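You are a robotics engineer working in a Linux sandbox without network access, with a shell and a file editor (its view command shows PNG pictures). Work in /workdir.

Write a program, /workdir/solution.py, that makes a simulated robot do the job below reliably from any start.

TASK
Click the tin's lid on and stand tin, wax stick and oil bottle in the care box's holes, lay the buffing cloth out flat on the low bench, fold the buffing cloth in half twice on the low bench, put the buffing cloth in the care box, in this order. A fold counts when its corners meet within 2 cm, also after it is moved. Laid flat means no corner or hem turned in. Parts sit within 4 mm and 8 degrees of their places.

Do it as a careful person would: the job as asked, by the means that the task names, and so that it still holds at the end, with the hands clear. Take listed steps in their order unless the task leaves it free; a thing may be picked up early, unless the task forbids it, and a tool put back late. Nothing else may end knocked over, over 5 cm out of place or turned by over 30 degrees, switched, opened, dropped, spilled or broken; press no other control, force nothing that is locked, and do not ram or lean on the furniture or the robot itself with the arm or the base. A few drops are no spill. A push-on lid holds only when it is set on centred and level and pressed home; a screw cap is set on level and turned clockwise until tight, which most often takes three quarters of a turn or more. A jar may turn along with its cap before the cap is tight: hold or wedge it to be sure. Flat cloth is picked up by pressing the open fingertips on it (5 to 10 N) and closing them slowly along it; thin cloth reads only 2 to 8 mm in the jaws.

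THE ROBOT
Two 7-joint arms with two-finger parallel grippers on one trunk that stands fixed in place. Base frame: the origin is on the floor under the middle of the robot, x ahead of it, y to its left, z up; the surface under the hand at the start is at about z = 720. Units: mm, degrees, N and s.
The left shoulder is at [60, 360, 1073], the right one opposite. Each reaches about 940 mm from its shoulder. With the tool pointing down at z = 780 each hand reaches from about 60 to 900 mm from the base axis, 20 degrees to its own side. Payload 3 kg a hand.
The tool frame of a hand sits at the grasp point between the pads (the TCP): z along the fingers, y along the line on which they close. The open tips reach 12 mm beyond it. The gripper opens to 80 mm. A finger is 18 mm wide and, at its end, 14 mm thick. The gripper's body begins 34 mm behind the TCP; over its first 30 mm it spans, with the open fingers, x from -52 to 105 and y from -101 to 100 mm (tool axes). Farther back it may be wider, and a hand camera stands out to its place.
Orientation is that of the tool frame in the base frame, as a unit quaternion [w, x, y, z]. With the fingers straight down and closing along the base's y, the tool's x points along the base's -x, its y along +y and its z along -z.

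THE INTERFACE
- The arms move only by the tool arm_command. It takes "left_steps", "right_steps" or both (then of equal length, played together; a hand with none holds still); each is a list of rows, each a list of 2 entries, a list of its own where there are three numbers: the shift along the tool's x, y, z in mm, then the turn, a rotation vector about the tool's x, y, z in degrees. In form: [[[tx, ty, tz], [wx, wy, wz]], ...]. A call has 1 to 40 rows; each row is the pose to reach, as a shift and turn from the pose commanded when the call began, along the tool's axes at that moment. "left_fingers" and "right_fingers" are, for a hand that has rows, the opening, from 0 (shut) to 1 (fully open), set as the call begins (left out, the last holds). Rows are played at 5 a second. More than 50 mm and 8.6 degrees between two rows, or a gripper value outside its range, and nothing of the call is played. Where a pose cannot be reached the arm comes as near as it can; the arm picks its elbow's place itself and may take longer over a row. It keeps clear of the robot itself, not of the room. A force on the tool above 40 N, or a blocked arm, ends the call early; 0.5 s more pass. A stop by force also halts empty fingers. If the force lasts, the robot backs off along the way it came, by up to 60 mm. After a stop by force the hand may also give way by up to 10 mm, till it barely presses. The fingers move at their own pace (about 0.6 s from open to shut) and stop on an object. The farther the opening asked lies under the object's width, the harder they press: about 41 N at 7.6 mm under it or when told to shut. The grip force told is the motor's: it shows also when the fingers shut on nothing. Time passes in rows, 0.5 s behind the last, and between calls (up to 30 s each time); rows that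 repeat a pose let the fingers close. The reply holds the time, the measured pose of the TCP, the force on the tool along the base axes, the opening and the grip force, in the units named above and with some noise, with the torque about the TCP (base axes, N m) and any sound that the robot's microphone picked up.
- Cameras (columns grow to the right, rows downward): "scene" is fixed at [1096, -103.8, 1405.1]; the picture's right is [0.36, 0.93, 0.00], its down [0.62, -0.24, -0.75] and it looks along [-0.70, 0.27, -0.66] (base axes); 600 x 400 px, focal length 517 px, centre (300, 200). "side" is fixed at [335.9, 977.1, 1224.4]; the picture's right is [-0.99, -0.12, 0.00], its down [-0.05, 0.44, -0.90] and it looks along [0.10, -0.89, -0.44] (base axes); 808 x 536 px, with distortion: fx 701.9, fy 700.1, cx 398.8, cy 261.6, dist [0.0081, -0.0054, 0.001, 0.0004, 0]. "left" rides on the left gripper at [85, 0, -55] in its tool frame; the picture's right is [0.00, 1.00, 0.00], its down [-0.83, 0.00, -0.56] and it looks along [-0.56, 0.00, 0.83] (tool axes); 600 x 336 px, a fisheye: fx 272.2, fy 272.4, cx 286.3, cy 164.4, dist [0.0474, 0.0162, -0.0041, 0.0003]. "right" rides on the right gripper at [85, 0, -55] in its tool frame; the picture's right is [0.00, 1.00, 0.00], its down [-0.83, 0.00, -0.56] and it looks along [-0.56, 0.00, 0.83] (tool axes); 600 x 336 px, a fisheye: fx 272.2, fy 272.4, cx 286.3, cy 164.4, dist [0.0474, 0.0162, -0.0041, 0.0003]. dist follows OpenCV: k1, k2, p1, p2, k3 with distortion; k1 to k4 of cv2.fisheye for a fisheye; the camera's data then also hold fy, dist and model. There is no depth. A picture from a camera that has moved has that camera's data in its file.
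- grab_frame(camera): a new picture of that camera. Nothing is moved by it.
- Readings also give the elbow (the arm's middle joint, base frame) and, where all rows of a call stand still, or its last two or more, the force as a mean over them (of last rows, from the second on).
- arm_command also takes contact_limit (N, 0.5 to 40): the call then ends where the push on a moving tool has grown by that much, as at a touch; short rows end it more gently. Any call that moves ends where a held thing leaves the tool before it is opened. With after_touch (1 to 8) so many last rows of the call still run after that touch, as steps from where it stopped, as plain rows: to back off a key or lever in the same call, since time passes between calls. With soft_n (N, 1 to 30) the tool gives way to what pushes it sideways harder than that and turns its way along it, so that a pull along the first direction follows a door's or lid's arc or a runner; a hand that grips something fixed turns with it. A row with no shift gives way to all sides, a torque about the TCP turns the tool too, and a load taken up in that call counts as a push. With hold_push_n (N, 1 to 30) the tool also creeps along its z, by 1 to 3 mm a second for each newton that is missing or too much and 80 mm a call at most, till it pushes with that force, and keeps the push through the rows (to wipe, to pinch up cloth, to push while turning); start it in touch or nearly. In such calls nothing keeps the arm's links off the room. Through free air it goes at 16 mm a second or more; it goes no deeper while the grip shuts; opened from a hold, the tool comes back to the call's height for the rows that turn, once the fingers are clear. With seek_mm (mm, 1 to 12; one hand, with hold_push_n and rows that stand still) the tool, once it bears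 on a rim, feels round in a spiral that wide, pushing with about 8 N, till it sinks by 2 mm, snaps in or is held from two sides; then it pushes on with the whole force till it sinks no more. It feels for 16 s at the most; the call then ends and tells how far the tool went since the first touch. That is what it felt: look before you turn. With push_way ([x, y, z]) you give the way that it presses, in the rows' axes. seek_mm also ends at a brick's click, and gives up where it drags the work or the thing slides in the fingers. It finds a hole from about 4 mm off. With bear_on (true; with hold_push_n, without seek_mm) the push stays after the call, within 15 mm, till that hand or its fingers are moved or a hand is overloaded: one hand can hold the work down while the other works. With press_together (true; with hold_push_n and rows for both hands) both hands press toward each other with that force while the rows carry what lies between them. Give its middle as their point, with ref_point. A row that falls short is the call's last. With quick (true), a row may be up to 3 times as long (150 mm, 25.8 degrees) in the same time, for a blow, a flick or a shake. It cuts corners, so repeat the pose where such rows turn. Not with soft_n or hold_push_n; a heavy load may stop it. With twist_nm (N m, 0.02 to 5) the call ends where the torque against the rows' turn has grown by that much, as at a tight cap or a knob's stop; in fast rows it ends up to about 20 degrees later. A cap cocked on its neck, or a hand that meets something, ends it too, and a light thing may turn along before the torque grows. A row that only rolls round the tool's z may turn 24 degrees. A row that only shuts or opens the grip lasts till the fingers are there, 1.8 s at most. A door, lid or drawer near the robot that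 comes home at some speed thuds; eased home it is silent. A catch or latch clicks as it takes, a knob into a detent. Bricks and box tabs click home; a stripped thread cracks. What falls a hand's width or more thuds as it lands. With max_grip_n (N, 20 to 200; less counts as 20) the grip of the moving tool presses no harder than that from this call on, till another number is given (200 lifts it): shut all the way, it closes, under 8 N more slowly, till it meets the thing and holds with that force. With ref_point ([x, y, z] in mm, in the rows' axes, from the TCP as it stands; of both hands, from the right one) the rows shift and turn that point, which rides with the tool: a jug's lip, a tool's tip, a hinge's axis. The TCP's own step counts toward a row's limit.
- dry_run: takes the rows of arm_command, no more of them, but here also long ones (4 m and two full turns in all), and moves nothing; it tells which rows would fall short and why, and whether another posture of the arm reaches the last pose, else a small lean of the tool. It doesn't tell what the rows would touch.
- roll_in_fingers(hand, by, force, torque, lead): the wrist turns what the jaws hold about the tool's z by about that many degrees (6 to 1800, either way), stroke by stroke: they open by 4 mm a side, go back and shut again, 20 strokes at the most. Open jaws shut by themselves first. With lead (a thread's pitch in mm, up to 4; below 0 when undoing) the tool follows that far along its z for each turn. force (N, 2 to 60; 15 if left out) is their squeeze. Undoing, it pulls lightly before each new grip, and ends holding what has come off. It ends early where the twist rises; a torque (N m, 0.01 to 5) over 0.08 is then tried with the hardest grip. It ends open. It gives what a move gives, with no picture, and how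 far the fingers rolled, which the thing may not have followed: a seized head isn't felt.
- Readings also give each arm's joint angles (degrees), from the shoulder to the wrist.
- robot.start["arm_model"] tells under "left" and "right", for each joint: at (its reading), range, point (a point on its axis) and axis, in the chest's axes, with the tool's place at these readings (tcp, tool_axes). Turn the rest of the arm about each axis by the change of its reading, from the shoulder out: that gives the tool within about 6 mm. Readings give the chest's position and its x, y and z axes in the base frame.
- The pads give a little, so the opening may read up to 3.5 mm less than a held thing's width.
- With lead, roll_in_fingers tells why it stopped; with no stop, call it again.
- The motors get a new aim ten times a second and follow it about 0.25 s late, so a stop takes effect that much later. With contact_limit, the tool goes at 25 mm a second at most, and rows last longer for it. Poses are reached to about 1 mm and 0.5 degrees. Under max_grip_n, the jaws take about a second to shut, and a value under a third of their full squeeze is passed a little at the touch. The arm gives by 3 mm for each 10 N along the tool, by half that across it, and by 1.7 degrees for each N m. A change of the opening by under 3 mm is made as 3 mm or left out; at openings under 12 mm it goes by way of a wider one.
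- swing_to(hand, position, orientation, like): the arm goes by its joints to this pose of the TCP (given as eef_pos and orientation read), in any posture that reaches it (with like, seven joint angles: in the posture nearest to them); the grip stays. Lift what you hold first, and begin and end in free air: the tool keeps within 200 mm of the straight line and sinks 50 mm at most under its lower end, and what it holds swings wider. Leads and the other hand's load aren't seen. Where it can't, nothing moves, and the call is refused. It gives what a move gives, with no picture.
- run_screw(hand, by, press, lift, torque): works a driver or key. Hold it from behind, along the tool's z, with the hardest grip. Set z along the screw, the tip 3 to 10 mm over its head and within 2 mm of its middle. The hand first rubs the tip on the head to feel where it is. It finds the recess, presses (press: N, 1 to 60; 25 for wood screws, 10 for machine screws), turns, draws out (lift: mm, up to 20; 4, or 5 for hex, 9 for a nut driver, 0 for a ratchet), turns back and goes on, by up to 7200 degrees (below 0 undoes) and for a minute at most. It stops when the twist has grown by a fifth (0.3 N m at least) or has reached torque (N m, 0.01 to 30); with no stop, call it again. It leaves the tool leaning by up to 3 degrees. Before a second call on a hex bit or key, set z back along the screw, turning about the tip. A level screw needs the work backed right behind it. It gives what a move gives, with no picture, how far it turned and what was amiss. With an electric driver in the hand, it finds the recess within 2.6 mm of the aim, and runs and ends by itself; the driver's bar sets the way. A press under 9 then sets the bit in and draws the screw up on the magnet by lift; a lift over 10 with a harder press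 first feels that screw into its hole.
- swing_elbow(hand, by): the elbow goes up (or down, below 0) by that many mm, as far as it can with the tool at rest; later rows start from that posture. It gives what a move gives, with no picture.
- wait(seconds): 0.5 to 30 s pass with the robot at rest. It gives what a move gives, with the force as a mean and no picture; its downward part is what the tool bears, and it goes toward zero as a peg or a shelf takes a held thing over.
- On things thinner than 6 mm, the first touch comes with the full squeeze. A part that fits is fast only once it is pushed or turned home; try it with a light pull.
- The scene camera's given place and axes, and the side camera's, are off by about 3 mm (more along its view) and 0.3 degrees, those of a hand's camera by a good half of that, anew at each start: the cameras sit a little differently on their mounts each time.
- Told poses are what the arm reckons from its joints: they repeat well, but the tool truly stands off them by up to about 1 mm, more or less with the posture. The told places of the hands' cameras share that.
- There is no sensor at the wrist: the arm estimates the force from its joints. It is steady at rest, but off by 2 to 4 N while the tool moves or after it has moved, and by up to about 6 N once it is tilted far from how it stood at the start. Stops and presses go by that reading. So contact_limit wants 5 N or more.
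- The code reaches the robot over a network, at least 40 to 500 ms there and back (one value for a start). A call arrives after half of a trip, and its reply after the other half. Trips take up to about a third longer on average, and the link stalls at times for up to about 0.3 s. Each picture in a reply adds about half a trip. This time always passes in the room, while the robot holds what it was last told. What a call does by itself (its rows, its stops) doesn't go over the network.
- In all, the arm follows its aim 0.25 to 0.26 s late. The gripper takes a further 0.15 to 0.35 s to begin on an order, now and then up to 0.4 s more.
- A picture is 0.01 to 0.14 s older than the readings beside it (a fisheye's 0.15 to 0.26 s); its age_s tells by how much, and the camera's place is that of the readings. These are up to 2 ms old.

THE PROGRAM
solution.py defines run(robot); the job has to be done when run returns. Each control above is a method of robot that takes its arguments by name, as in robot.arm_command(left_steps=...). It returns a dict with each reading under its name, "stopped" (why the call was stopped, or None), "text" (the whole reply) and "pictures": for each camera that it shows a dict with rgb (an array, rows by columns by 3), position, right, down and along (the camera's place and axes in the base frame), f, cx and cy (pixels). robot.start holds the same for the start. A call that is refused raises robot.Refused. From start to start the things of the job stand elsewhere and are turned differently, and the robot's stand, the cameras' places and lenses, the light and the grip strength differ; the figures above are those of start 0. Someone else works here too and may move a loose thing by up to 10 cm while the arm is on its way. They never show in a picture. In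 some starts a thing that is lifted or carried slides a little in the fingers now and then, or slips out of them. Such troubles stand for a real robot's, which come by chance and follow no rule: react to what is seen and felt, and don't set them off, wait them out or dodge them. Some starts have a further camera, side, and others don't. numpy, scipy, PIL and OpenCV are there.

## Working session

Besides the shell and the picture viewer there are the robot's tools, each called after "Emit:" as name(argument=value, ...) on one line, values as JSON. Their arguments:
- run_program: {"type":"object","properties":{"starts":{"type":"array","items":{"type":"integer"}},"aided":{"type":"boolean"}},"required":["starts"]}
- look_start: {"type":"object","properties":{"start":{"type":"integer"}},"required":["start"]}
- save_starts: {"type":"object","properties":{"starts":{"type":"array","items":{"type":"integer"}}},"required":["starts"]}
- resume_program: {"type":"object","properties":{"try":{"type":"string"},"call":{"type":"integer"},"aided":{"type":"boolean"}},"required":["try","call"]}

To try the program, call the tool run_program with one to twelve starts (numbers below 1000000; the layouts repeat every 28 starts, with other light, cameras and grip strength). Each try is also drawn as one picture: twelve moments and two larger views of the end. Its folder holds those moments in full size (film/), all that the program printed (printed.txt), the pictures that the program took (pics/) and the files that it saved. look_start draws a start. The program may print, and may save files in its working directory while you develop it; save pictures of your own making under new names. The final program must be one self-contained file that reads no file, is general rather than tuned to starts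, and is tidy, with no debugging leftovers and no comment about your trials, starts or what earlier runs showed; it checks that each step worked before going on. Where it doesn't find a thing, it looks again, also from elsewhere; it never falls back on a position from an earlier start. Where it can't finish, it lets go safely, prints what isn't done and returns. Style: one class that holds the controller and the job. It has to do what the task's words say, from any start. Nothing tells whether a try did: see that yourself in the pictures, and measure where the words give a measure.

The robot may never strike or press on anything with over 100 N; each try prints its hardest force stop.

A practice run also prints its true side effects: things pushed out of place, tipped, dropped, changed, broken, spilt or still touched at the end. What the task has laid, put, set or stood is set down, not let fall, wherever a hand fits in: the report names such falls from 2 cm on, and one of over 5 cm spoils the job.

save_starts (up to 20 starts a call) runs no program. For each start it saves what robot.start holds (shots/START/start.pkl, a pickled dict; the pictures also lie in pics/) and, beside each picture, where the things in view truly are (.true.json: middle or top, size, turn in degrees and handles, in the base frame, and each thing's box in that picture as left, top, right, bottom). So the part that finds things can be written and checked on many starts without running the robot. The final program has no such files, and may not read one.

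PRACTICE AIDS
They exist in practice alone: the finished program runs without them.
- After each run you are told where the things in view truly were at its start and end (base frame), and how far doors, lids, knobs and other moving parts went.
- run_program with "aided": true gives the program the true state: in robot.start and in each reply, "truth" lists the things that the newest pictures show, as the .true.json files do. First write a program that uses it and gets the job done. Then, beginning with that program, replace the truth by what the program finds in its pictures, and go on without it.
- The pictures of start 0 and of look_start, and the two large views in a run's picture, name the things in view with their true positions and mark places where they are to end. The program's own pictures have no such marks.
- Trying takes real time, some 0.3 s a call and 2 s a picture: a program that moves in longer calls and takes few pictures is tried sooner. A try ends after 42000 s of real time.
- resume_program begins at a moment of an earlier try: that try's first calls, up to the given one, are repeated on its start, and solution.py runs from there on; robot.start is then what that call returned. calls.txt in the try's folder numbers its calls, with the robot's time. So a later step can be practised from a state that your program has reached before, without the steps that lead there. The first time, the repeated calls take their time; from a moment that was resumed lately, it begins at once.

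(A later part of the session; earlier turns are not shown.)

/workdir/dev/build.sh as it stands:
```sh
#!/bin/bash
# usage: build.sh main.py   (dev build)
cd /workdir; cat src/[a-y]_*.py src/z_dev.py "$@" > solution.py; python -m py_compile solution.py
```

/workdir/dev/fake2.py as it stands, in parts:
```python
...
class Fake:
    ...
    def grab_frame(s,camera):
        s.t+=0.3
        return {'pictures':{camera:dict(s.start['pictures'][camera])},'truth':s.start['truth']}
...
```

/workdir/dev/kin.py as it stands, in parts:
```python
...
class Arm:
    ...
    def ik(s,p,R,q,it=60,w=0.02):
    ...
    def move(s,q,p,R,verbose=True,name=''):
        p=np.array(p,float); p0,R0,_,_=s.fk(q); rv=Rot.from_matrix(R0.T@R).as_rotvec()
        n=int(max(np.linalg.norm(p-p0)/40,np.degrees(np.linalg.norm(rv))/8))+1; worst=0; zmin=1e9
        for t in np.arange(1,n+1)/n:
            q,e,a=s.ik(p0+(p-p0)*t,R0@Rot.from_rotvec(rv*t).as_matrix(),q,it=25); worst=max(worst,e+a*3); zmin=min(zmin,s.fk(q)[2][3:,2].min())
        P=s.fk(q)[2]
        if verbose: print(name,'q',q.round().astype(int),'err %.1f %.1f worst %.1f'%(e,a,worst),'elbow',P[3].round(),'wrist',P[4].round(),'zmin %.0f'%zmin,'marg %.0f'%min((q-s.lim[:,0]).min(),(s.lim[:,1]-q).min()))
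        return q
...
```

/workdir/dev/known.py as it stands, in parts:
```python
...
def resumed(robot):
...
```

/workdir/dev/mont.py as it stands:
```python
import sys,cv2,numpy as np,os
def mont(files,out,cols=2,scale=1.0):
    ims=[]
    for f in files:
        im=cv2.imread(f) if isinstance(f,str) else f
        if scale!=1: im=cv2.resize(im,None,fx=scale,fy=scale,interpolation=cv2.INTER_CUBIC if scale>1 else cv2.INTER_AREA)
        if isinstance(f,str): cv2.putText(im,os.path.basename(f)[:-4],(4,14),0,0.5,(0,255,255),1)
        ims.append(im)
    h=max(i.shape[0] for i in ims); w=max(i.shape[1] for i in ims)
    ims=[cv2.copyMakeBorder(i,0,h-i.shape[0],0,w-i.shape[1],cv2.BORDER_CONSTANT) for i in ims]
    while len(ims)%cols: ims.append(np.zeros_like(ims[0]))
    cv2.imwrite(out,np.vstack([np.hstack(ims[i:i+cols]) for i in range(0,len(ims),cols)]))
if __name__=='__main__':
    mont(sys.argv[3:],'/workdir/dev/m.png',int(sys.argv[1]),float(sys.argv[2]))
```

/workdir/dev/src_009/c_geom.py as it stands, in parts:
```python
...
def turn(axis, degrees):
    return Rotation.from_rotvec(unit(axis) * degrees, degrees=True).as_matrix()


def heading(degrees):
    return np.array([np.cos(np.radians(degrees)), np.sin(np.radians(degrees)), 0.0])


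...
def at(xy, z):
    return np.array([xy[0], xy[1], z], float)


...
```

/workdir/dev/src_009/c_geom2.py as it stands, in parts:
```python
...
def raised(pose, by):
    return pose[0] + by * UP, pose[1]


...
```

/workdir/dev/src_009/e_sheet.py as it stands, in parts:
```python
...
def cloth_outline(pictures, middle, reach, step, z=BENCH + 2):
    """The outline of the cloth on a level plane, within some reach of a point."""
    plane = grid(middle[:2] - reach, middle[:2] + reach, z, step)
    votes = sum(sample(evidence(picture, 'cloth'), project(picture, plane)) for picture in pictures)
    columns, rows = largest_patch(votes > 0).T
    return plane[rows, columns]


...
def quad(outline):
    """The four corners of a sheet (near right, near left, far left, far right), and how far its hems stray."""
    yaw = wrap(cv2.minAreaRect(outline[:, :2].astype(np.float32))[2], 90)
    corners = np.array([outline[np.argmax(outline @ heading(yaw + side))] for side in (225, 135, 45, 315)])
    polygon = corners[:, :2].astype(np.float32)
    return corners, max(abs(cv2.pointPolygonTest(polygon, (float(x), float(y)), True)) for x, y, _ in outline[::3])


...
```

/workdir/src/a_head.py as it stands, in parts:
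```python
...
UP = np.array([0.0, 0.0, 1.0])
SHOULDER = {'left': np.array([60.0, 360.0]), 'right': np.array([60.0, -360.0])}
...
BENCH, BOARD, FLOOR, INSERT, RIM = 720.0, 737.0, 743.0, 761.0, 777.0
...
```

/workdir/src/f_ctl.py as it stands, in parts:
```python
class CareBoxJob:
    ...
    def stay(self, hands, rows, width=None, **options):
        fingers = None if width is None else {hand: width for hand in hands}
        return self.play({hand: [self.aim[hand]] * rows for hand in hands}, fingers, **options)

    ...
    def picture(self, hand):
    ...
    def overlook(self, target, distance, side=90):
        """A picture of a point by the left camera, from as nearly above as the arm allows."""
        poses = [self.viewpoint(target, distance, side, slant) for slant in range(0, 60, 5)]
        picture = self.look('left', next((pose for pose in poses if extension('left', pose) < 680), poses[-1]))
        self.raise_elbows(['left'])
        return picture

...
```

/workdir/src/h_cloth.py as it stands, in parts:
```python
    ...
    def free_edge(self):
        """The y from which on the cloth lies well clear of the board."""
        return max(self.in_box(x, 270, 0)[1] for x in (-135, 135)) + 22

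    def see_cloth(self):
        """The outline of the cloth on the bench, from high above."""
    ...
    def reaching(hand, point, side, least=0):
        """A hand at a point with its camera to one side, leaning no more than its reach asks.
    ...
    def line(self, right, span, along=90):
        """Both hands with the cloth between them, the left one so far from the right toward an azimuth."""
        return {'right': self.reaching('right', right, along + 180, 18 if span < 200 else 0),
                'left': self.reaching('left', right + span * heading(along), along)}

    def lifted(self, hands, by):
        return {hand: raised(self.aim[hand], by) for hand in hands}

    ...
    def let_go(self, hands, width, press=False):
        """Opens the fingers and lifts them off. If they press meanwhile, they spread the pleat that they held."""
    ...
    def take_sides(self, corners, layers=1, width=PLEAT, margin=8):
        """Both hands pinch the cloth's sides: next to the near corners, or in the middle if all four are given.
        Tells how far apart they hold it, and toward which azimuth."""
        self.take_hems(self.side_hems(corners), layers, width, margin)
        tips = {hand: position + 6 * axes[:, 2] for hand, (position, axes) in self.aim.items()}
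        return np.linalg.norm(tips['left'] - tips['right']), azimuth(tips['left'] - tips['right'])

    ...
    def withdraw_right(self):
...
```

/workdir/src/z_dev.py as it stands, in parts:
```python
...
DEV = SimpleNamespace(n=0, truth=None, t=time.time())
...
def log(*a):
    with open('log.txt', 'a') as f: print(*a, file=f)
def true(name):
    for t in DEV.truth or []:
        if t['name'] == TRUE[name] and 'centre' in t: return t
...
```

```bash
cd /workdir
python dev/state.py | tail -1 | cut -c1-200
cat > dev/t1.py <<'E'
import sys; sys.path[:0]=['/workdir','/workdir/dev']
import numpy as np, solution as S
from kin import L,Rr
J=S.CareBoxJob
def path(end,tip,span=132):
    out=[]
    for t in np.linspace(1,0,7):
        p=end+t*170*S.UP-t*t*200*S.heading(180)
        poses={'right':J.reaching('right',p,270,18),'left':J.reaching('left',p+(0,span,0),90)}
        T=S.turn(S.heading(270),min(tip,np.interp(t*170,(0,100),(12,90))))
        out.append({h:(a,T@b) for h,(a,b) in poses.items()})
    return out
for by in (-180,-130,20):
  for tip in (60,90):
    end=np.array([490,by+345,745.])
    for h,A,q in (('left',L,[-8,31,9,138,-24,12,-66]),('right',Rr,[48,54,2,91,28,23,-66])):
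        p0=np.array([526,by+345+(132 if h=='left' else 0),736.]); 
        q=A.ik(*J.reaching(h,p0,90 if h=='left' else 270,0 if h=='left' else 18),q)[0]
        q=A.move(q,*J.reaching(h,p0+(40,0,200),90 if h=='left' else 270,0 if h=='left' else 18),verbose=False)
        for k,leg in enumerate(path(end,tip)):
            q=A.move(q,*leg[h],verbose=k in(0,3,6),name=f'{by} {tip} {h} {k}')
E
python dev/t1.py | cut -c1-170
```

```text
[84, 85, 86, 87, 88, 89, 90, 91, 92, 93, 94, 95, 112, 113, 117, 118, 120, 121, 122, 123, 125, 126, 129, 133, 140, 142, 143, 145, 146, 148, 149, 151, 152, 157, 160, 162]
-180 60 left 0 q [ 36  34 -31 134   0 -33 -71] err 26.1 10.3 worst 57.0 elbow [ 276.  254. 1294.] wrist [471. 322. 960.] zmin 955 marg 0
-180 60 left 3 q [ 80  62 -56 158   8 -33 -34] err 67.5 28.7 worst 153.6 elbow [ 179.   76. 1182.] wrist [324. 332. 921.] zmin 873 marg 0
-180 60 left 6 q [ 16  28  -9 151 -14 -12 -68] err 0.0 0.0 worst 0.0 elbow [ 277.  312. 1312.] wrist [367. 330. 930.] zmin 843 marg 21
-180 60 right 0 q [ 89  87 -70  90  15 -11 -18] err 0.0 0.0 worst 0.0 elbow [ 141.  -44. 1064.] wrist [503.  42. 939.] zmin 939 marg 12
-180 60 right 3 q [113  94 -66 110  26 -14 -12] err 0.0 0.0 worst 0.0 elbow [   7.  -42. 1019.] wrist [360.  35. 865.] zmin 860 marg 5
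-180 60 right 6 q [ 41  49   7 107 -18   3 -29] err 0.0 0.0 worst 0.0 elbow [ 272. -160. 1220.] wrist [412.  28. 905.] zmin 838 marg 36
-180 90 left 0 q [  64   41  -53  132 -161   61  114] err 0.0 0.0 worst 17.2 elbow [ 226.  168. 1278.] wrist [483. 262. 996.] zmin 915 marg 3
-180 90 left 3 q [  65   33  -43  153 -159   68  110] err 0.0 0.0 worst 0.1 elbow [ 205.  185. 1307.] wrist [354. 267. 953.] zmin 850 marg 5
-180 90 left 6 q [  17   33  -19  134 -105  -10   17] err 0.0 0.0 worst 0.1 elbow [ 294.  319. 1297.] wrist [473. 381. 953.] zmin 843 marg 23
-180 90 right 0 q [  74   99  -65   48   97  -33 -105] err 42.4 8.7 worst 68.5 elbow [217. -86. 990.] wrist [501. 144. 845.] zmin 839 marg 0
-180 90 right 3 q [102  99 -56  78 104 -33 -96] err 11.3 3.2 worst 21.0 elbow [ 66. -47. 979.] wrist [334. 137. 758.] zmin 758 marg 0
-180 90 right 6 q [ 52  48   1 107  20   3 -59] err 0.0 0.0 worst 0.0 elbow [ 238. -131. 1223.] wrist [378.  58. 908.] zmin 838 marg 36
-130 60 left 0 q [  8  30  -7 135   0 -33 -86] err 29.4 11.6 worst 64.2 elbow [ 287.  337. 1306.] wrist [469. 352. 958.] zmin 953 marg 0
-130 60 left 3 q [ 35  32 -28 159   6 -33 -76] err 76.3 33.7 worst 177.4 elbow [ 272.  260. 1300.] wrist [317. 351. 921.] zmin 866 marg 0
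-130 60 left 6 q [  3  28  -2 152  -3 -12 -85] err 0.0 0.0 worst 0.0 elbow [ 281.  350. 1314.] wrist [361. 354. 929.] zmin 843 marg 21
-130 60 right 0 q [ 87  91 -74  80  11  -6 -10] err 0.0 0.0 worst 0.0 elbow [ 155.  -49. 1047.] wrist [510.  83. 944.] zmin 940 marg 8
-130 60 right 3 q [111  95 -70 102  16  -8  -3] err 0.0 0.0 worst 0.1 elbow [  19.  -41. 1017.] wrist [367.  81. 881.] zmin 860 marg 4
-130 60 right 6 q [ 46  53   6  98 -12   8 -31] err 0.0 0.0 worst 0.0 elbow [ 262. -136. 1199.] wrist [410.  79. 905.] zmin 838 marg 41
-130 90 left 0 q [ 74  99 -71 133  24 -33  -2] err 53.2 29.4 worst 174.1 elbow [218.  85. 997.] wrist [468. 378. 921.] zmin 921 marg 0
-130 90 left 3 q [ 99  99 -51 155  26 -33   9] err 30.9 29.4 worst 119.1 elbow [ 76.  50. 972.] wrist [309. 351. 875.] zmin 840 marg 0
-130 90 left 6 q [  3  28  -2 152  -3 -12 -85] err 0.0 0.0 worst 0.0 elbow [ 281.  350. 1314.] wrist [361. 354. 929.] zmin 843 marg 21
-130 90 right 0 q [ 89  96 -81  70 -77  26  78] err 0.1 0.0 worst 0.1 elbow [ 147.  -49. 1024.] wrist [478. 147. 947.] zmin 890 marg 3
-130 90 right 3 q [108  84 -66  92 -85  25  82] err 0.0 0.0 worst 0.0 elbow [  33.  -35. 1070.] wrist [342. 152. 917.] zmin 830 marg 15
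-130 90 right 6 q [ 32  56  19  95 -46  14  -8] err 0.0 0.0 worst 0.0 elbow [ 303. -173. 1185.] wrist [443.  68. 909.] zmin 838 marg 43
20 60 left 0 q [ -60   44   49  132    0  -33 -128] err 14.7 5.8 worst 32.0 elbow [ 242.  555. 1261.] wrist [477. 448. 964.] zmin 960 marg 0
20 60 left 3 q [ -96   75   64  154    4  -33 -172] err 44.6 18.5 worst 100.0 elbow [ 101.  680. 1122.] wrist [344. 435. 936.] zmin 875 marg 0
20 60 left 6 q [ -29   29   14  148   21   -9 -129] err 0.0 0.0 worst 0.0 elbow [ 266.  453. 1309.] wrist [380. 442. 933.] zmin 843 marg 24
20 60 right 0 q [  59   99  -78   18 -121   41  116] err 50.8 1.6 worst 68.0 elbow [ 288. -136. 1006.] wrist [518. 175. 937.] zmin 887 marg 0
20 60 right 3 q [  67   70  -12   57 -109   37   55] err 0.0 0.0 worst 0.0 elbow [ 202.  -67. 1103.] wrist [392. 234. 937.] zmin 852 marg 29
20 60 right 6 q [ 39  82  35  53 -51  30 -14] err 0.0 0.0 worst 0.0 elbow [ 279. -118. 1053.] wrist [437. 203. 892.] zmin 834 marg 17
20 90 left 0 q [ -85   99   71  129  -27  -33 -172] err 26.0 15.0 worst 94.5 elbow [162. 661. 997.] wrist [476. 440. 912.] zmin 912 marg 0
20 90 left 3 q [-110   99   55  152  -24  -33 -186] err 15.9 13.6 worst 56.8 elbow [ 18. 669. 977.] wrist [324. 443. 878.] zmin 847 marg 0
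20 90 left 6 q [ -29   29   14  148   21   -9 -129] err 0.0 0.0 worst 0.0 elbow [ 266.  453. 1309.] wrist [380. 442. 933.] zmin 843 marg 24
20 90 right 0 q [  58   94  -42   30 -161   70   95] err 61.0 4.8 worst 75.5 elbow [ 273. -126.  991.] wrist [538. 139. 874.] zmin 874 marg 3
20 90 right 3 q [  79   79  -31   55 -107   46   63] err 0.0 0.0 worst 0.0 elbow [ 165.  -51. 1062.] wrist [361. 243. 892.] zmin 822 marg 20
20 90 right 6 q [ 41  80  31  53 -45  29 -16] err 0.0 0.0 worst 0.0 elbow [ 275. -114. 1058.] wrist [434. 204. 891.] zmin 834 marg 19
```

```bash
cd /workdir && cp -r src src_bak_015 && sed -n 204,208p runs/015_start146/calls.txt && cat > dev/e1.py <<'E'

def rel(job, note, camera='scene'):
    reply = job.robot.grab_frame(camera=camera); DEV.n += 1; DEV.truth = reply.get('truth')
    t = true('cloth')
    if not t: return log('  >>', note, 'unseen')
    K = np.array(t['own_corners'])
    log('  >>', note, 'mean', K.mean(0).round(), 'rel c2', (K - K[2]).astype(int).tolist(), 'spread %.0f' % max(np.linalg.norm(a - b) for a in K for b in K), 'top', t['top_z'])

def legs_for(job, end, way, hang, span, along=90, tips=(0, 0), travel=None):
    legs = []
    for t in np.linspace(1, 0, 7):
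        point = end + t * (hang + 15) * UP - t * t * (travel or hang + 45) * heading(way)
        poses = job.line(point, span, along)
        legs.append({h: (poses[h][0], turn(heading(way + 90), min(tip, np.interp(t * (hang + 15), (0, 100), (12, 90)))) @ poses[h][1]) for h, tip in zip(('left', 'right'), tips)})
    return legs

def lay_test(job, name, legs, back=True):
    try:
        job.move({h: raised(p, 15) for h, p in legs[0].items()}, legs[0], step=35, rest=2); rel(job, name + ' hang')
        job.move(*legs[1:3], step=25); rel(job, name + ' mid')
        job.move(*legs[3:], step=25); rel(job, name + ' laid')
        if back: job.move(*legs[-2::-1], step=40)
    except RuntimeError as e:
        log('ERROR', name, e)

def run(robot):
    job, s = resumed(robot)
    job.box = SimpleNamespace(middle=np.array([504., -139, 0]), axes=turn(UP, 1))
    DEV.inset = 0
    corners = quad(job.see_cloth())[0]
    span, along = job.take_sides(corners, 2, 38); rel(job, 'pinched')
    y = job.free_edge() + 40
    job.move(*[job.line(at(job.aim['right'][0], z), span, along) for z in (830, 935)], step=35)
    lay_test(job, 'out0', legs_for(job, np.array([610, y, 745.]), 0, 160, span))
    lay_test(job, 'out70', legs_for(job, np.array([610, y, 745.]), 0, 160, span, tips=(70, 0)))
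    job.move(job.line(np.array([560, y, 935.]), span), step=35)
    lay_test(job, 'in25', legs_for(job, np.array([520, y, 745.]), 180, 160, span, tips=(25, 0)))
    lay_test(job, 'in0', legs_for(job, np.array([490, y, 745.]), 180, 160, span), back=False)
    job.stay(SHOULDER, 2, 30); rel(job, 'opened', 'left')
    job.move(job.lifted(SHOULDER, 70), step=20); rel(job, 'lifted', 'left')
    job.withdraw_right()
    corners = quad(cloth_outline([job.overlook(np.array([560, y + 70, 720.]), 380)], np.array([560, y + 70, 720.]), 240, 1))[0]
    log('quartered', corners.round().tolist())
    span = job.take_sides(corners[:2], 4, 28, -4)[0]; rel(job, 'spine pinched')
    job.move(*[job.line(at(job.aim['right'][0] + (x, 0, 0), z), span) for x, z in ((50, 830), (120, 935))], step=35)
    lay_test(job, 'spine in0', legs_for(job, np.array([490, y, 745.]), 180, 150, span, travel=150), back=False)
    job.move({h: (p + 20 * heading(180), a) for h, (p, a) in job.aim.items()}, step=7, fingers=dict.fromkeys(SHOULDER, 20))
    job.let_go(list(SHOULDER), 20); rel(job, 'released', 'left'); job.picture('left')
E
cat dev/known.py dev/e1.py > dev/main.py && dev/build.sh dev/main.py && echo ok
```

```text
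204 408.5 s grab_frame
205 411.0 s arm_command
206 411.4 s grab_frame
207 415.6 s arm_command
208 416.0 s grab_frame
ok
```

Emit:
resume_program(try="015_start146", call=205, aided=true)

```text
start 146: the program ran to its end; ended at 547 s after 76 calls; force stops 0; side effects: none; picture: runs/016_start146/film.png
truly, at the start (base frame, mm): polish tin middle [396.0, 135.0, 754.0], turned 100.0 degrees; wax stick middle [545.0, 88.0, 768.0], turned -82.0 degrees; oil bottle middle [600.0, 88.0, 783.0], turned -90.0 degrees; polish lid middle [488.0, 88.0, 743.0], turned -90.0 degrees; buffing cloth middle [485.0, 311.0, 738.0], its own corners [[448.0, 430.0, 721.0], [479.0, 294.0, 721.0], [560.0, 192.0, 721.0], [391.0, 324.0, 721.0]], 25% lying open; low bench top [633.0, 290.0, 720.0], turned -90.0 degrees; care box top [500.0, -169.0, 743.0], turned -90.0 degrees; care box middle [500.0, -130.0, 757.0], turned -90.0 degrees; care kit board middle [500.0, -80.0, 735.0], turned -90.0 degrees
truly, at the end (base frame, mm): polish tin middle [437.0, -26.0, 760.0], turned -25.0 degrees; wax stick middle [512.0, -22.0, 774.0], turned -89.0 degrees; oil bottle middle [572.0, -21.0, 789.0], turned -89.0 degrees; polish lid middle [437.0, -26.0, 775.0], turned -107.0 degrees; buffing cloth middle [561.0, 236.0, 731.0], its own corners [[583.0, 383.0, 721.0], [634.0, 248.0, 721.0], [687.0, 143.0, 721.0], [607.0, 342.0, 739.0]], 34% lying open; low bench top [633.0, 290.0, 720.0], turned -90.0 degrees; care box top [505.0, -178.0, 743.0], turned -89.0 degrees; care kit board middle [503.0, -89.0, 735.0], turned -89.0 degrees; care box middle [504.0, -139.0, 757.0], turned -89.0 degrees; folded orange t-shirt middle [526.0, 753.0, 729.0], turned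 -91.0 degrees; folded orange t-shirt middle [520.0, 761.0, 749.0], turned -89.0 degrees
truly, parts that move: first castor wheel turns from 0 (shut) to 360 (open) degrees: -0 at the start, -0 to -0 on the way, -0 at the end; first castor fork turns from 0 (shut) to 360 (open) degrees: 0 at the start, 0 to 0 on the way, 0 at the end
```

```bash
cd /workdir && grep -E ">>|ERROR|quartered" runs/016_start146/log.txt | cut -c1-200; grep -E "^  #[0-9]+ l" runs/016_start146/log.txt | sed 's/rt=[0-9]* //; s/err .* op/op/' | cut -c1-120 | sed -n 5,40p
```

```text
  >> pinched mean [527. 341. 723.] rel c2 [[-327, 9, 1], [-327, 3, 0], [0, 0, 0], [-3, 7, 6]] spread 327 top 753.0
  >> out0 hang mean [438. 278. 732.] rel c2 [[-84, 166, 21], [-76, 60, 0], [0, 0, 0], [-69, 166, 25]] spread 187 top 921.0
  >> out0 mid mean [460. 283. 721.] rel c2 [[-39, 178, 0], [-79, 57, 0], [0, 0, 0], [-24, 172, 0]] spread 182 top 864.0
  >> out0 laid mean [461. 278. 721.] rel c2 [[-41, 179, 0], [-110, 19, 0], [0, 0, 0], [-25, 174, 0]] spread 184 top 765.0
  >> out70 hang mean [404. 281. 741.] rel c2 [[-112, 183, 47], [-134, 25, 0], [0, 0, 0], [-90, 169, 34]] spread 220 top 924.0
  >> out70 mid mean [443. 279. 721.] rel c2 [[-29, 180, 0], [-131, 20, 0], [0, 0, 0], [-24, 165, 0]] spread 190 top 865.0
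  >> out70 laid mean [460. 281. 721.] rel c2 [[-43, 185, 0], [-112, 31, 0], [0, 0, 0], [-31, 179, 0]] spread 190 top 765.0
  >> in25 hang mean [724. 272. 735.] rel c2 [[-65, 205, 25], [-122, 81, 0], [0, 0, 0], [-62, 206, 31]] spread 217 top 924.0
  >> in25 mid mean [695. 276. 721.] rel c2 [[-121, 213, 0], [-121, 78, 0], [0, 0, 0], [-119, 211, 1]] spread 245 top 866.0
  >> in25 laid mean [680. 277. 721.] rel c2 [[-92, 213, 0], [-104, 70, 0], [0, 0, 0], [-90, 210, 1]] spread 232 top 762.0
  >> in0 hang mean [706. 272. 733.] rel c2 [[-69, 205, 23], [-115, 90, 0], [0, 0, 0], [-62, 203, 25]] spread 218 top 920.0
  >> in0 mid mean [672. 277. 721.] rel c2 [[-132, 222, 0], [-111, 93, 0], [0, 0, 0], [-108, 212, 0]] spread 258 top 862.0
  >> in0 laid mean [656. 282. 721.] rel c2 [[-110, 216, 0], [-97, 80, 0], [0, 0, 0], [-91, 201, 0]] spread 242 top 766.0
  >> opened mean [658. 282. 721.] rel c2 [[-113, 219, 0], [-100, 83, 0], [0, 0, 0], [-93, 204, 0]] spread 246 top 757.0
  >> lifted mean [658. 282. 721.] rel c2 [[-113, 219, 0], [-100, 83, 0], [0, 0, 0], [-93, 204, 0]] spread 246 top 757.0
quartered [[506.0, 166.0, 722.0], [462.0, 347.0, 722.0], [620.0, 372.0, 722.0], [691.0, 121.0, 722.0]]
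  >> spine pinched mean [643. 285. 722.] rel c2 [[-113, 221, 1], [-100, 81, 0], [0, 0, 0], [-102, 207, 2]] spread 248 top 756.0
  >> spine in0 hang mean [650. 270. 740.] rel c2 [[-63, 245, 30], [-34, 119, 0], [0, 0, 0], [-6, 217, 48]] spread 255 top 913.0
  >> spine in0 mid mean [635. 267. 725.] rel c2 [[-111, 246, 0], [-48, 125, 0], [0, 0, 0], [-56, 222, 16]] spread 270 top 858.0
  >> spine in0 laid mean [628. 279. 726.] rel c2 [[-113, 240, 0], [-54, 104, 0], [0, 0, 0], [-85, 201, 19]] spread 265 top 758.0
  >> released mean [628. 279. 726.] rel c2 [[-104, 240, 0], [-53, 105, 0], [0, 0, 0], [-80, 199, 18]] spread 262 top 758.0
  #7 l t=425.1 n=11  at [526. 322. 827.] op 60.1 J [-12, 15, 15, 143, -11, 22, -78]  
  #10 l t=428.4 n=4  at [528. 318. 738.] op 38.0 J [-6, 30, 8, 139, -19, 11, -71]  
  #11 l t=430.4 n=6 hold_p at [528. 318. 734.] op 38.2 J [-5, 31, 7, 139, -19, 11, -71]  
  #12 l t=436.6 n=2 hold_p at [528. 318. 734.] op 2.6 J [-6, 31, 7, 138, -19, 12, -71]  
  #13 l t=438.1 n=2  at [527. 318. 750.] op 2.6 J [-7, 28, 9, 140, -18, 13, -72]  
  #17 l t=442.0 n=6  at [526. 316. 936.] op 2.6 J [-16, -2, 21, 143, 1, 38, -86]  
  #18 l t=444.3 n=7  at [404. 321. 920.] op 2.6 J [-10, -20, 19, 165, 12, 34, -91]  
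  #20 l t=447.8 n=6  at [519. 322. 862.] op 2.6 J [-15, 8, 19, 146, -6, 26, -81]  
  #22 l t=450.9 n=8  at [611. 322. 746.] op 2.6 J [-8, 36, 10, 124, -17, 21, -74]  
  #24 l t=454.4 n=10  at [404. 322. 920.] op 2.6 J [-11, -20, 20, 165, 12, 34, -92]  
  #25 l t=458.5 n=12  at [405. 321. 920.] op 2.6 J [-15, 26, 20, 117, 0, 108, -81]  
  #27 l t=461.3 n=6  at [519. 322. 862.] op 2.6 J [-11, 50, 17, 86, -4, 116, -79]  
  #29 l t=464.8 n=10  at [610. 322. 747.] op 2.3 J [-13, 40, 16, 114, -15, 40, -76]  
  #31 l t=469.9 n=14  at [404. 321. 920.] op 2.6 J [-15, 26, 20, 117, 0, 107, -81]  
  #32 l t=473.4 n=9  at [559. 321. 935.] op 2.3 J [-16, 4, 21, 136, -2, 40, -84]  
  #33 l t=476.2 n=8  at [724. 322. 921.] op 2.3 J [-17, 25, 19, 118, -30, 14, -63]  
  #35 l t=479.1 n=6  at [611. 322. 863.] op 2.3 J [0, 19, -4, 138, -49, -3, -44]  
  #37 l t=483.1 n=8  at [521. 322. 745.] op 2.3 J [6, 31, -11, 141, -60, -7, -32]  
  #39 l t=487.7 n=11  at [724. 322. 922.] op 2.3 J [-21, 26, 22, 118, -35, 15, -60]  
  #40 l t=490.0 n=7  at [695. 322. 920.] op 2.3 J [-25, 29, 31, 107, -20, 50, -74]  
  #42 l t=492.9 n=6  at [581. 324. 862.] op 2.3 J [-30, 19, 32, 133, -19, 32, -73]  
  #44 l t=496.2 n=8  at [491. 324. 744.] op 2.3 J [-18, 28, 16, 144, -40, 11, -56]  
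  #46 l t=498.5 n=2  at [491. 324. 744.] op 30.4 J [-19, 28, 16, 144, -39, 11, -56]  
  #48 l t=500.8 n=4  at [491. 324. 814.] op 30.4 J [-31, 16, 31, 149, -24, 19, -68]  
  #50 l t=505.2 n=14  at [492. 495. 890.] op 30.4 J [-51, 3, 33, 147, -3, 31, -105]  
  #52 l t=510.1 n=9  at [ 560.  226. 1006.] op 80.1 J [-28, 13, 56, 119, -41, 77, -43]  
  #54 l t=512.8 n=1 elbow at [ 560.  226. 1006.] op 80.1 J [16, 8, 10, 120, -34, 73, -48]  {'left hand out of reach, app
  #55 l t=515.9 n=10  at [491. 333. 828.] op 60.1 J [-1, 10, 4, 150, -3, 19, -70]  
  #58 l t=518.7 n=4  at [477. 327. 743.] op 28.1 J [1, 25, 2, 149, -6, 6, -67]  
  #59 l t=520.9 n=6 hold_p at [477. 326. 734.] op 27.8 J [2, 27, 1, 148, -6, 5, -67]  
  #60 l t=527.1 n=2 hold_p at [478. 326. 734.] op 3.4 J [2, 27, 1, 148, -6, 4, -67]  
  #61 l t=528.9 n=2  at [476. 327. 749.] op 2.9 J [1, 24, 2, 149, -6, 6, -67]  
  #65 l t=533.2 n=8  at [633. 329. 935.] op 2.9 J [-7, 15, 10, 121, -3, 45, -84]  
  #66 l t=534.9 n=4  at [640. 330. 909.] op 2.9 J [-7, 18, 10, 120, -4, 42, -84]  
  #68 l t=537.5 n=5  at [557. 331. 855.] op 2.9 J [-7, 14, 10, 138, -5, 29, -83]  
  #70 l t=540.5 n=8  at [491. 330. 746.] op 2.9 J [-3, 26, 4, 146, -11, 8, -78]  
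```

View /workdir/runs/016_start146/film.png

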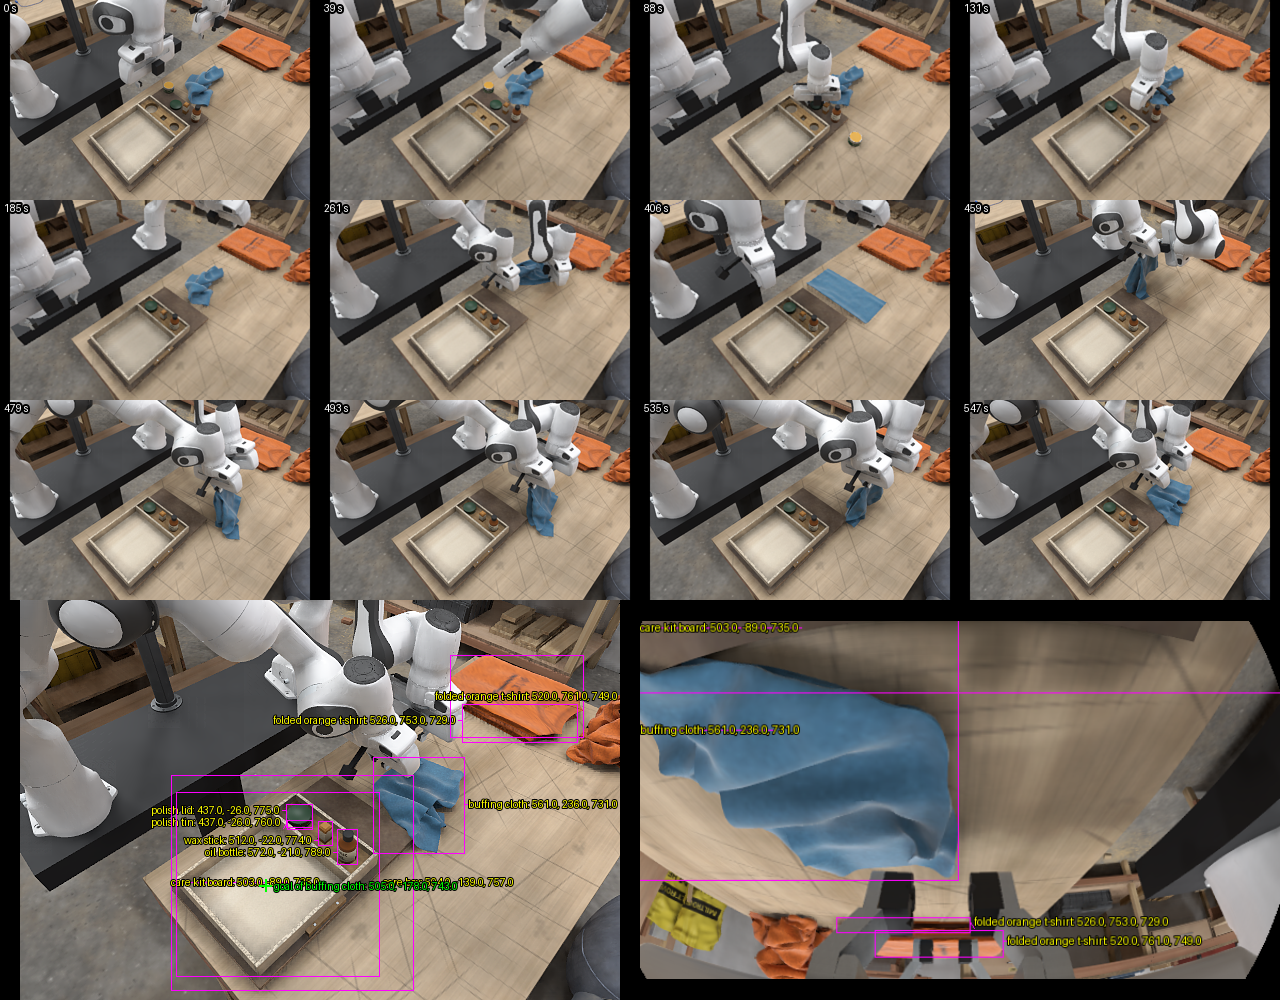

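```bash
cd /workdir && for s in 143 145; do echo == $s; awk '/== flat/{f=1} f' runs/015_start$s/log.txt | grep -E "^     cloth|peek|==|hold_p at" | awk '$0!=p; {p=$0}' | sed 's/rt=[0-9]* //; s/err .* F/F/; s/J \[.*//' | cut -c1-130 | awk '/hold_p/ && /n=6/ {next} {print}' | uniq | head -36; done; python dev/show.py raw 2 1.2 runs/016_start146/p01[45]_take_hems.pkl runs/015_start151/p22[56]_take_hems.pkl
```

```text
== 143
  == flat
     cloth [[299, 265, 721], [652, 259, 721], [662, 607, 721], [309, 620, 725]] top 728.0 open 0.99
  #282 r t=524.2 n=2 hold_p at [476. 280. 735.] F [-0. -0.  7.] op 2.3 
  #282 l t=524.2 n=2 hold_p at [484. 596. 734.] F [-0.  1.  8.] op 3.0 
    peek 285 hanging [[345, 514, 745], [347, 512, 742], [696, 489, 736], [699, 494, 736]]
     cloth [[346, 434, 722], [344, 432, 721], [694, 436, 721], [698, 439, 727]] top 730.0 open 0.51
  == halved [152. 351. 164. 359.] stray 19 area 0.479 TRUE open 0.51 top 730 sides [3, 350, 8, 352] diag [348, 354] z [2, 1, 1, 7]
     cloth [[346, 434, 722], [344, 432, 721], [694, 436, 721], [698, 439, 727]] top 730.0 open 0.51
  #303 r t=571.5 n=2 hold_p at [524. 298. 737.] F [-0. -2. 10.] op 4.5 
  #303 l t=571.5 n=2 hold_p at [525. 410. 735.] F [-1.  1.  9.] op 8.1 
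     cloth [[369, 430, 722], [366, 428, 721], [667, 447, 721], [669, 449, 726]] top 754.0 open 0.43
    peek 308 hanging [[660, 408, 734], [661, 411, 732], [684, 431, 748], [690, 438, 754]]
     cloth [[620, 423, 721], [633, 420, 723], [617, 441, 721], [616, 442, 728]] top 740.0 open 0.27
  == quartered [177. 170. 175. 183.] stray 18 area 0.271 TRUE open 0.27 top 740 sides [13, 26, 7, 21] diag [18, 28] z [1, 3, 1, 8]
     cloth [[620, 423, 721], [633, 420, 723], [617, 441, 721], [616, 442, 728]] top 740.0 open 0.27
  #328 r t=620.5 n=2 hold_p at [491. 284. 739.] F [-1. -0.  9.] op 4.2 
  #328 l t=620.5 n=2 hold_p at [480. 395. 738.] F [-2.  0.  7.] op 8.2 
     cloth [[610, 433, 721], [623, 431, 723], [603, 448, 721], [575, 446, 729]] top 758.0 open 0.24
    peek 333 hanging [[570, 11, 744], [580, 33, 751], [607, 12, 767], [610, 11, 776]]
  #336 l t=639.0 n=4 hold_p at [443. -15. 764.] F [-3.  2.  3.] op 7.5 
  #336 r t=639.0 n=4 hold_p at [ 442. -126.  764.] F [-1. -0.  2.] op 2.1 
== 145
  == flat
     cloth [[762, 97, 721], [418, 117, 721], [409, 457, 721], [763, 451, 721]] top 730.0 open 1.0
  #216 r t=429.5 n=2 hold_p at [589. 121. 734.] F [-3.  1.  8.] op 3.3 
  #216 l t=429.5 n=2 hold_p at [587. 437. 734.] F [1. 1. 9.] op 2.6 
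    peek 219 hanging [[337, 338, 740], [357, 338, 741], [701, 339, 736], [692, 338, 737]]
     cloth [[334, 271, 721], [355, 283, 721], [700, 291, 723], [691, 284, 721]] top 735.0 open 0.5
  == halved [150. 363. 165. 361.] stray 15 area 0.490 TRUE open 0.50 top 735 sides [24, 345, 12, 357] diag [367, 336] z [1, 1, 3, 
     cloth [[334, 271, 721], [355, 283, 721], [700, 291, 723], [691, 284, 721]] top 735.0 open 0.5
  #239 r t=474.4 n=2 hold_p at [525. 139. 737.] F [-2.  0.  9.] op 2.6 
  #239 l t=474.4 n=2 hold_p at [520. 256. 734.] F [ 0. -2.  8.] op 8.2 
     cloth [[359, 275, 721], [380, 286, 721], [677, 283, 722], [672, 278, 721]] top 762.0 open 0.44
    peek 244 hanging [[688, 255, 724], [689, 270, 755], [695, 248, 742], [703, 227, 728]]
     cloth [[637, 256, 721], [595, 271, 731], [629, 249, 723], [640, 227, 726]] top 749.0 open 0.26
  == quartered [168. 188. 186. 152.] stray 15 area 0.273 TRUE open 0.26 top 749 sides [46, 41, 25, 30] diag [11, 63] z [1, 11, 3, 
     cloth [[637, 256, 721], [595, 271, 731], [629, 249, 723], [640, 227, 726]] top 749.0 open 0.26
  #261 r t=510.6 n=2 hold_p at [486. 132. 739.] F [ 0. -0.  8.] op 3.0 
  #261 l t=510.6 n=2 hold_p at [482. 253. 738.] F [ 1. -1.  8.] op 7.6 
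     cloth [[629, 262, 721], [589, 275, 730], [612, 253, 725], [627, 236, 725]] top 761.0 open 0.24
    peek 266 hanging [[509, -117, 755], [527, -135, 750], [556, -173, 778], [573, -189, 778]]
  #269 l t=528.7 n=4 hold_p at [ 393. -161.  762.] F [0. 1. 4.] op 7.6 
  #269 r t=528.7 n=4 hold_p at [ 392. -282.  764.] F [-2. -1.  3.] op 3.0 
```

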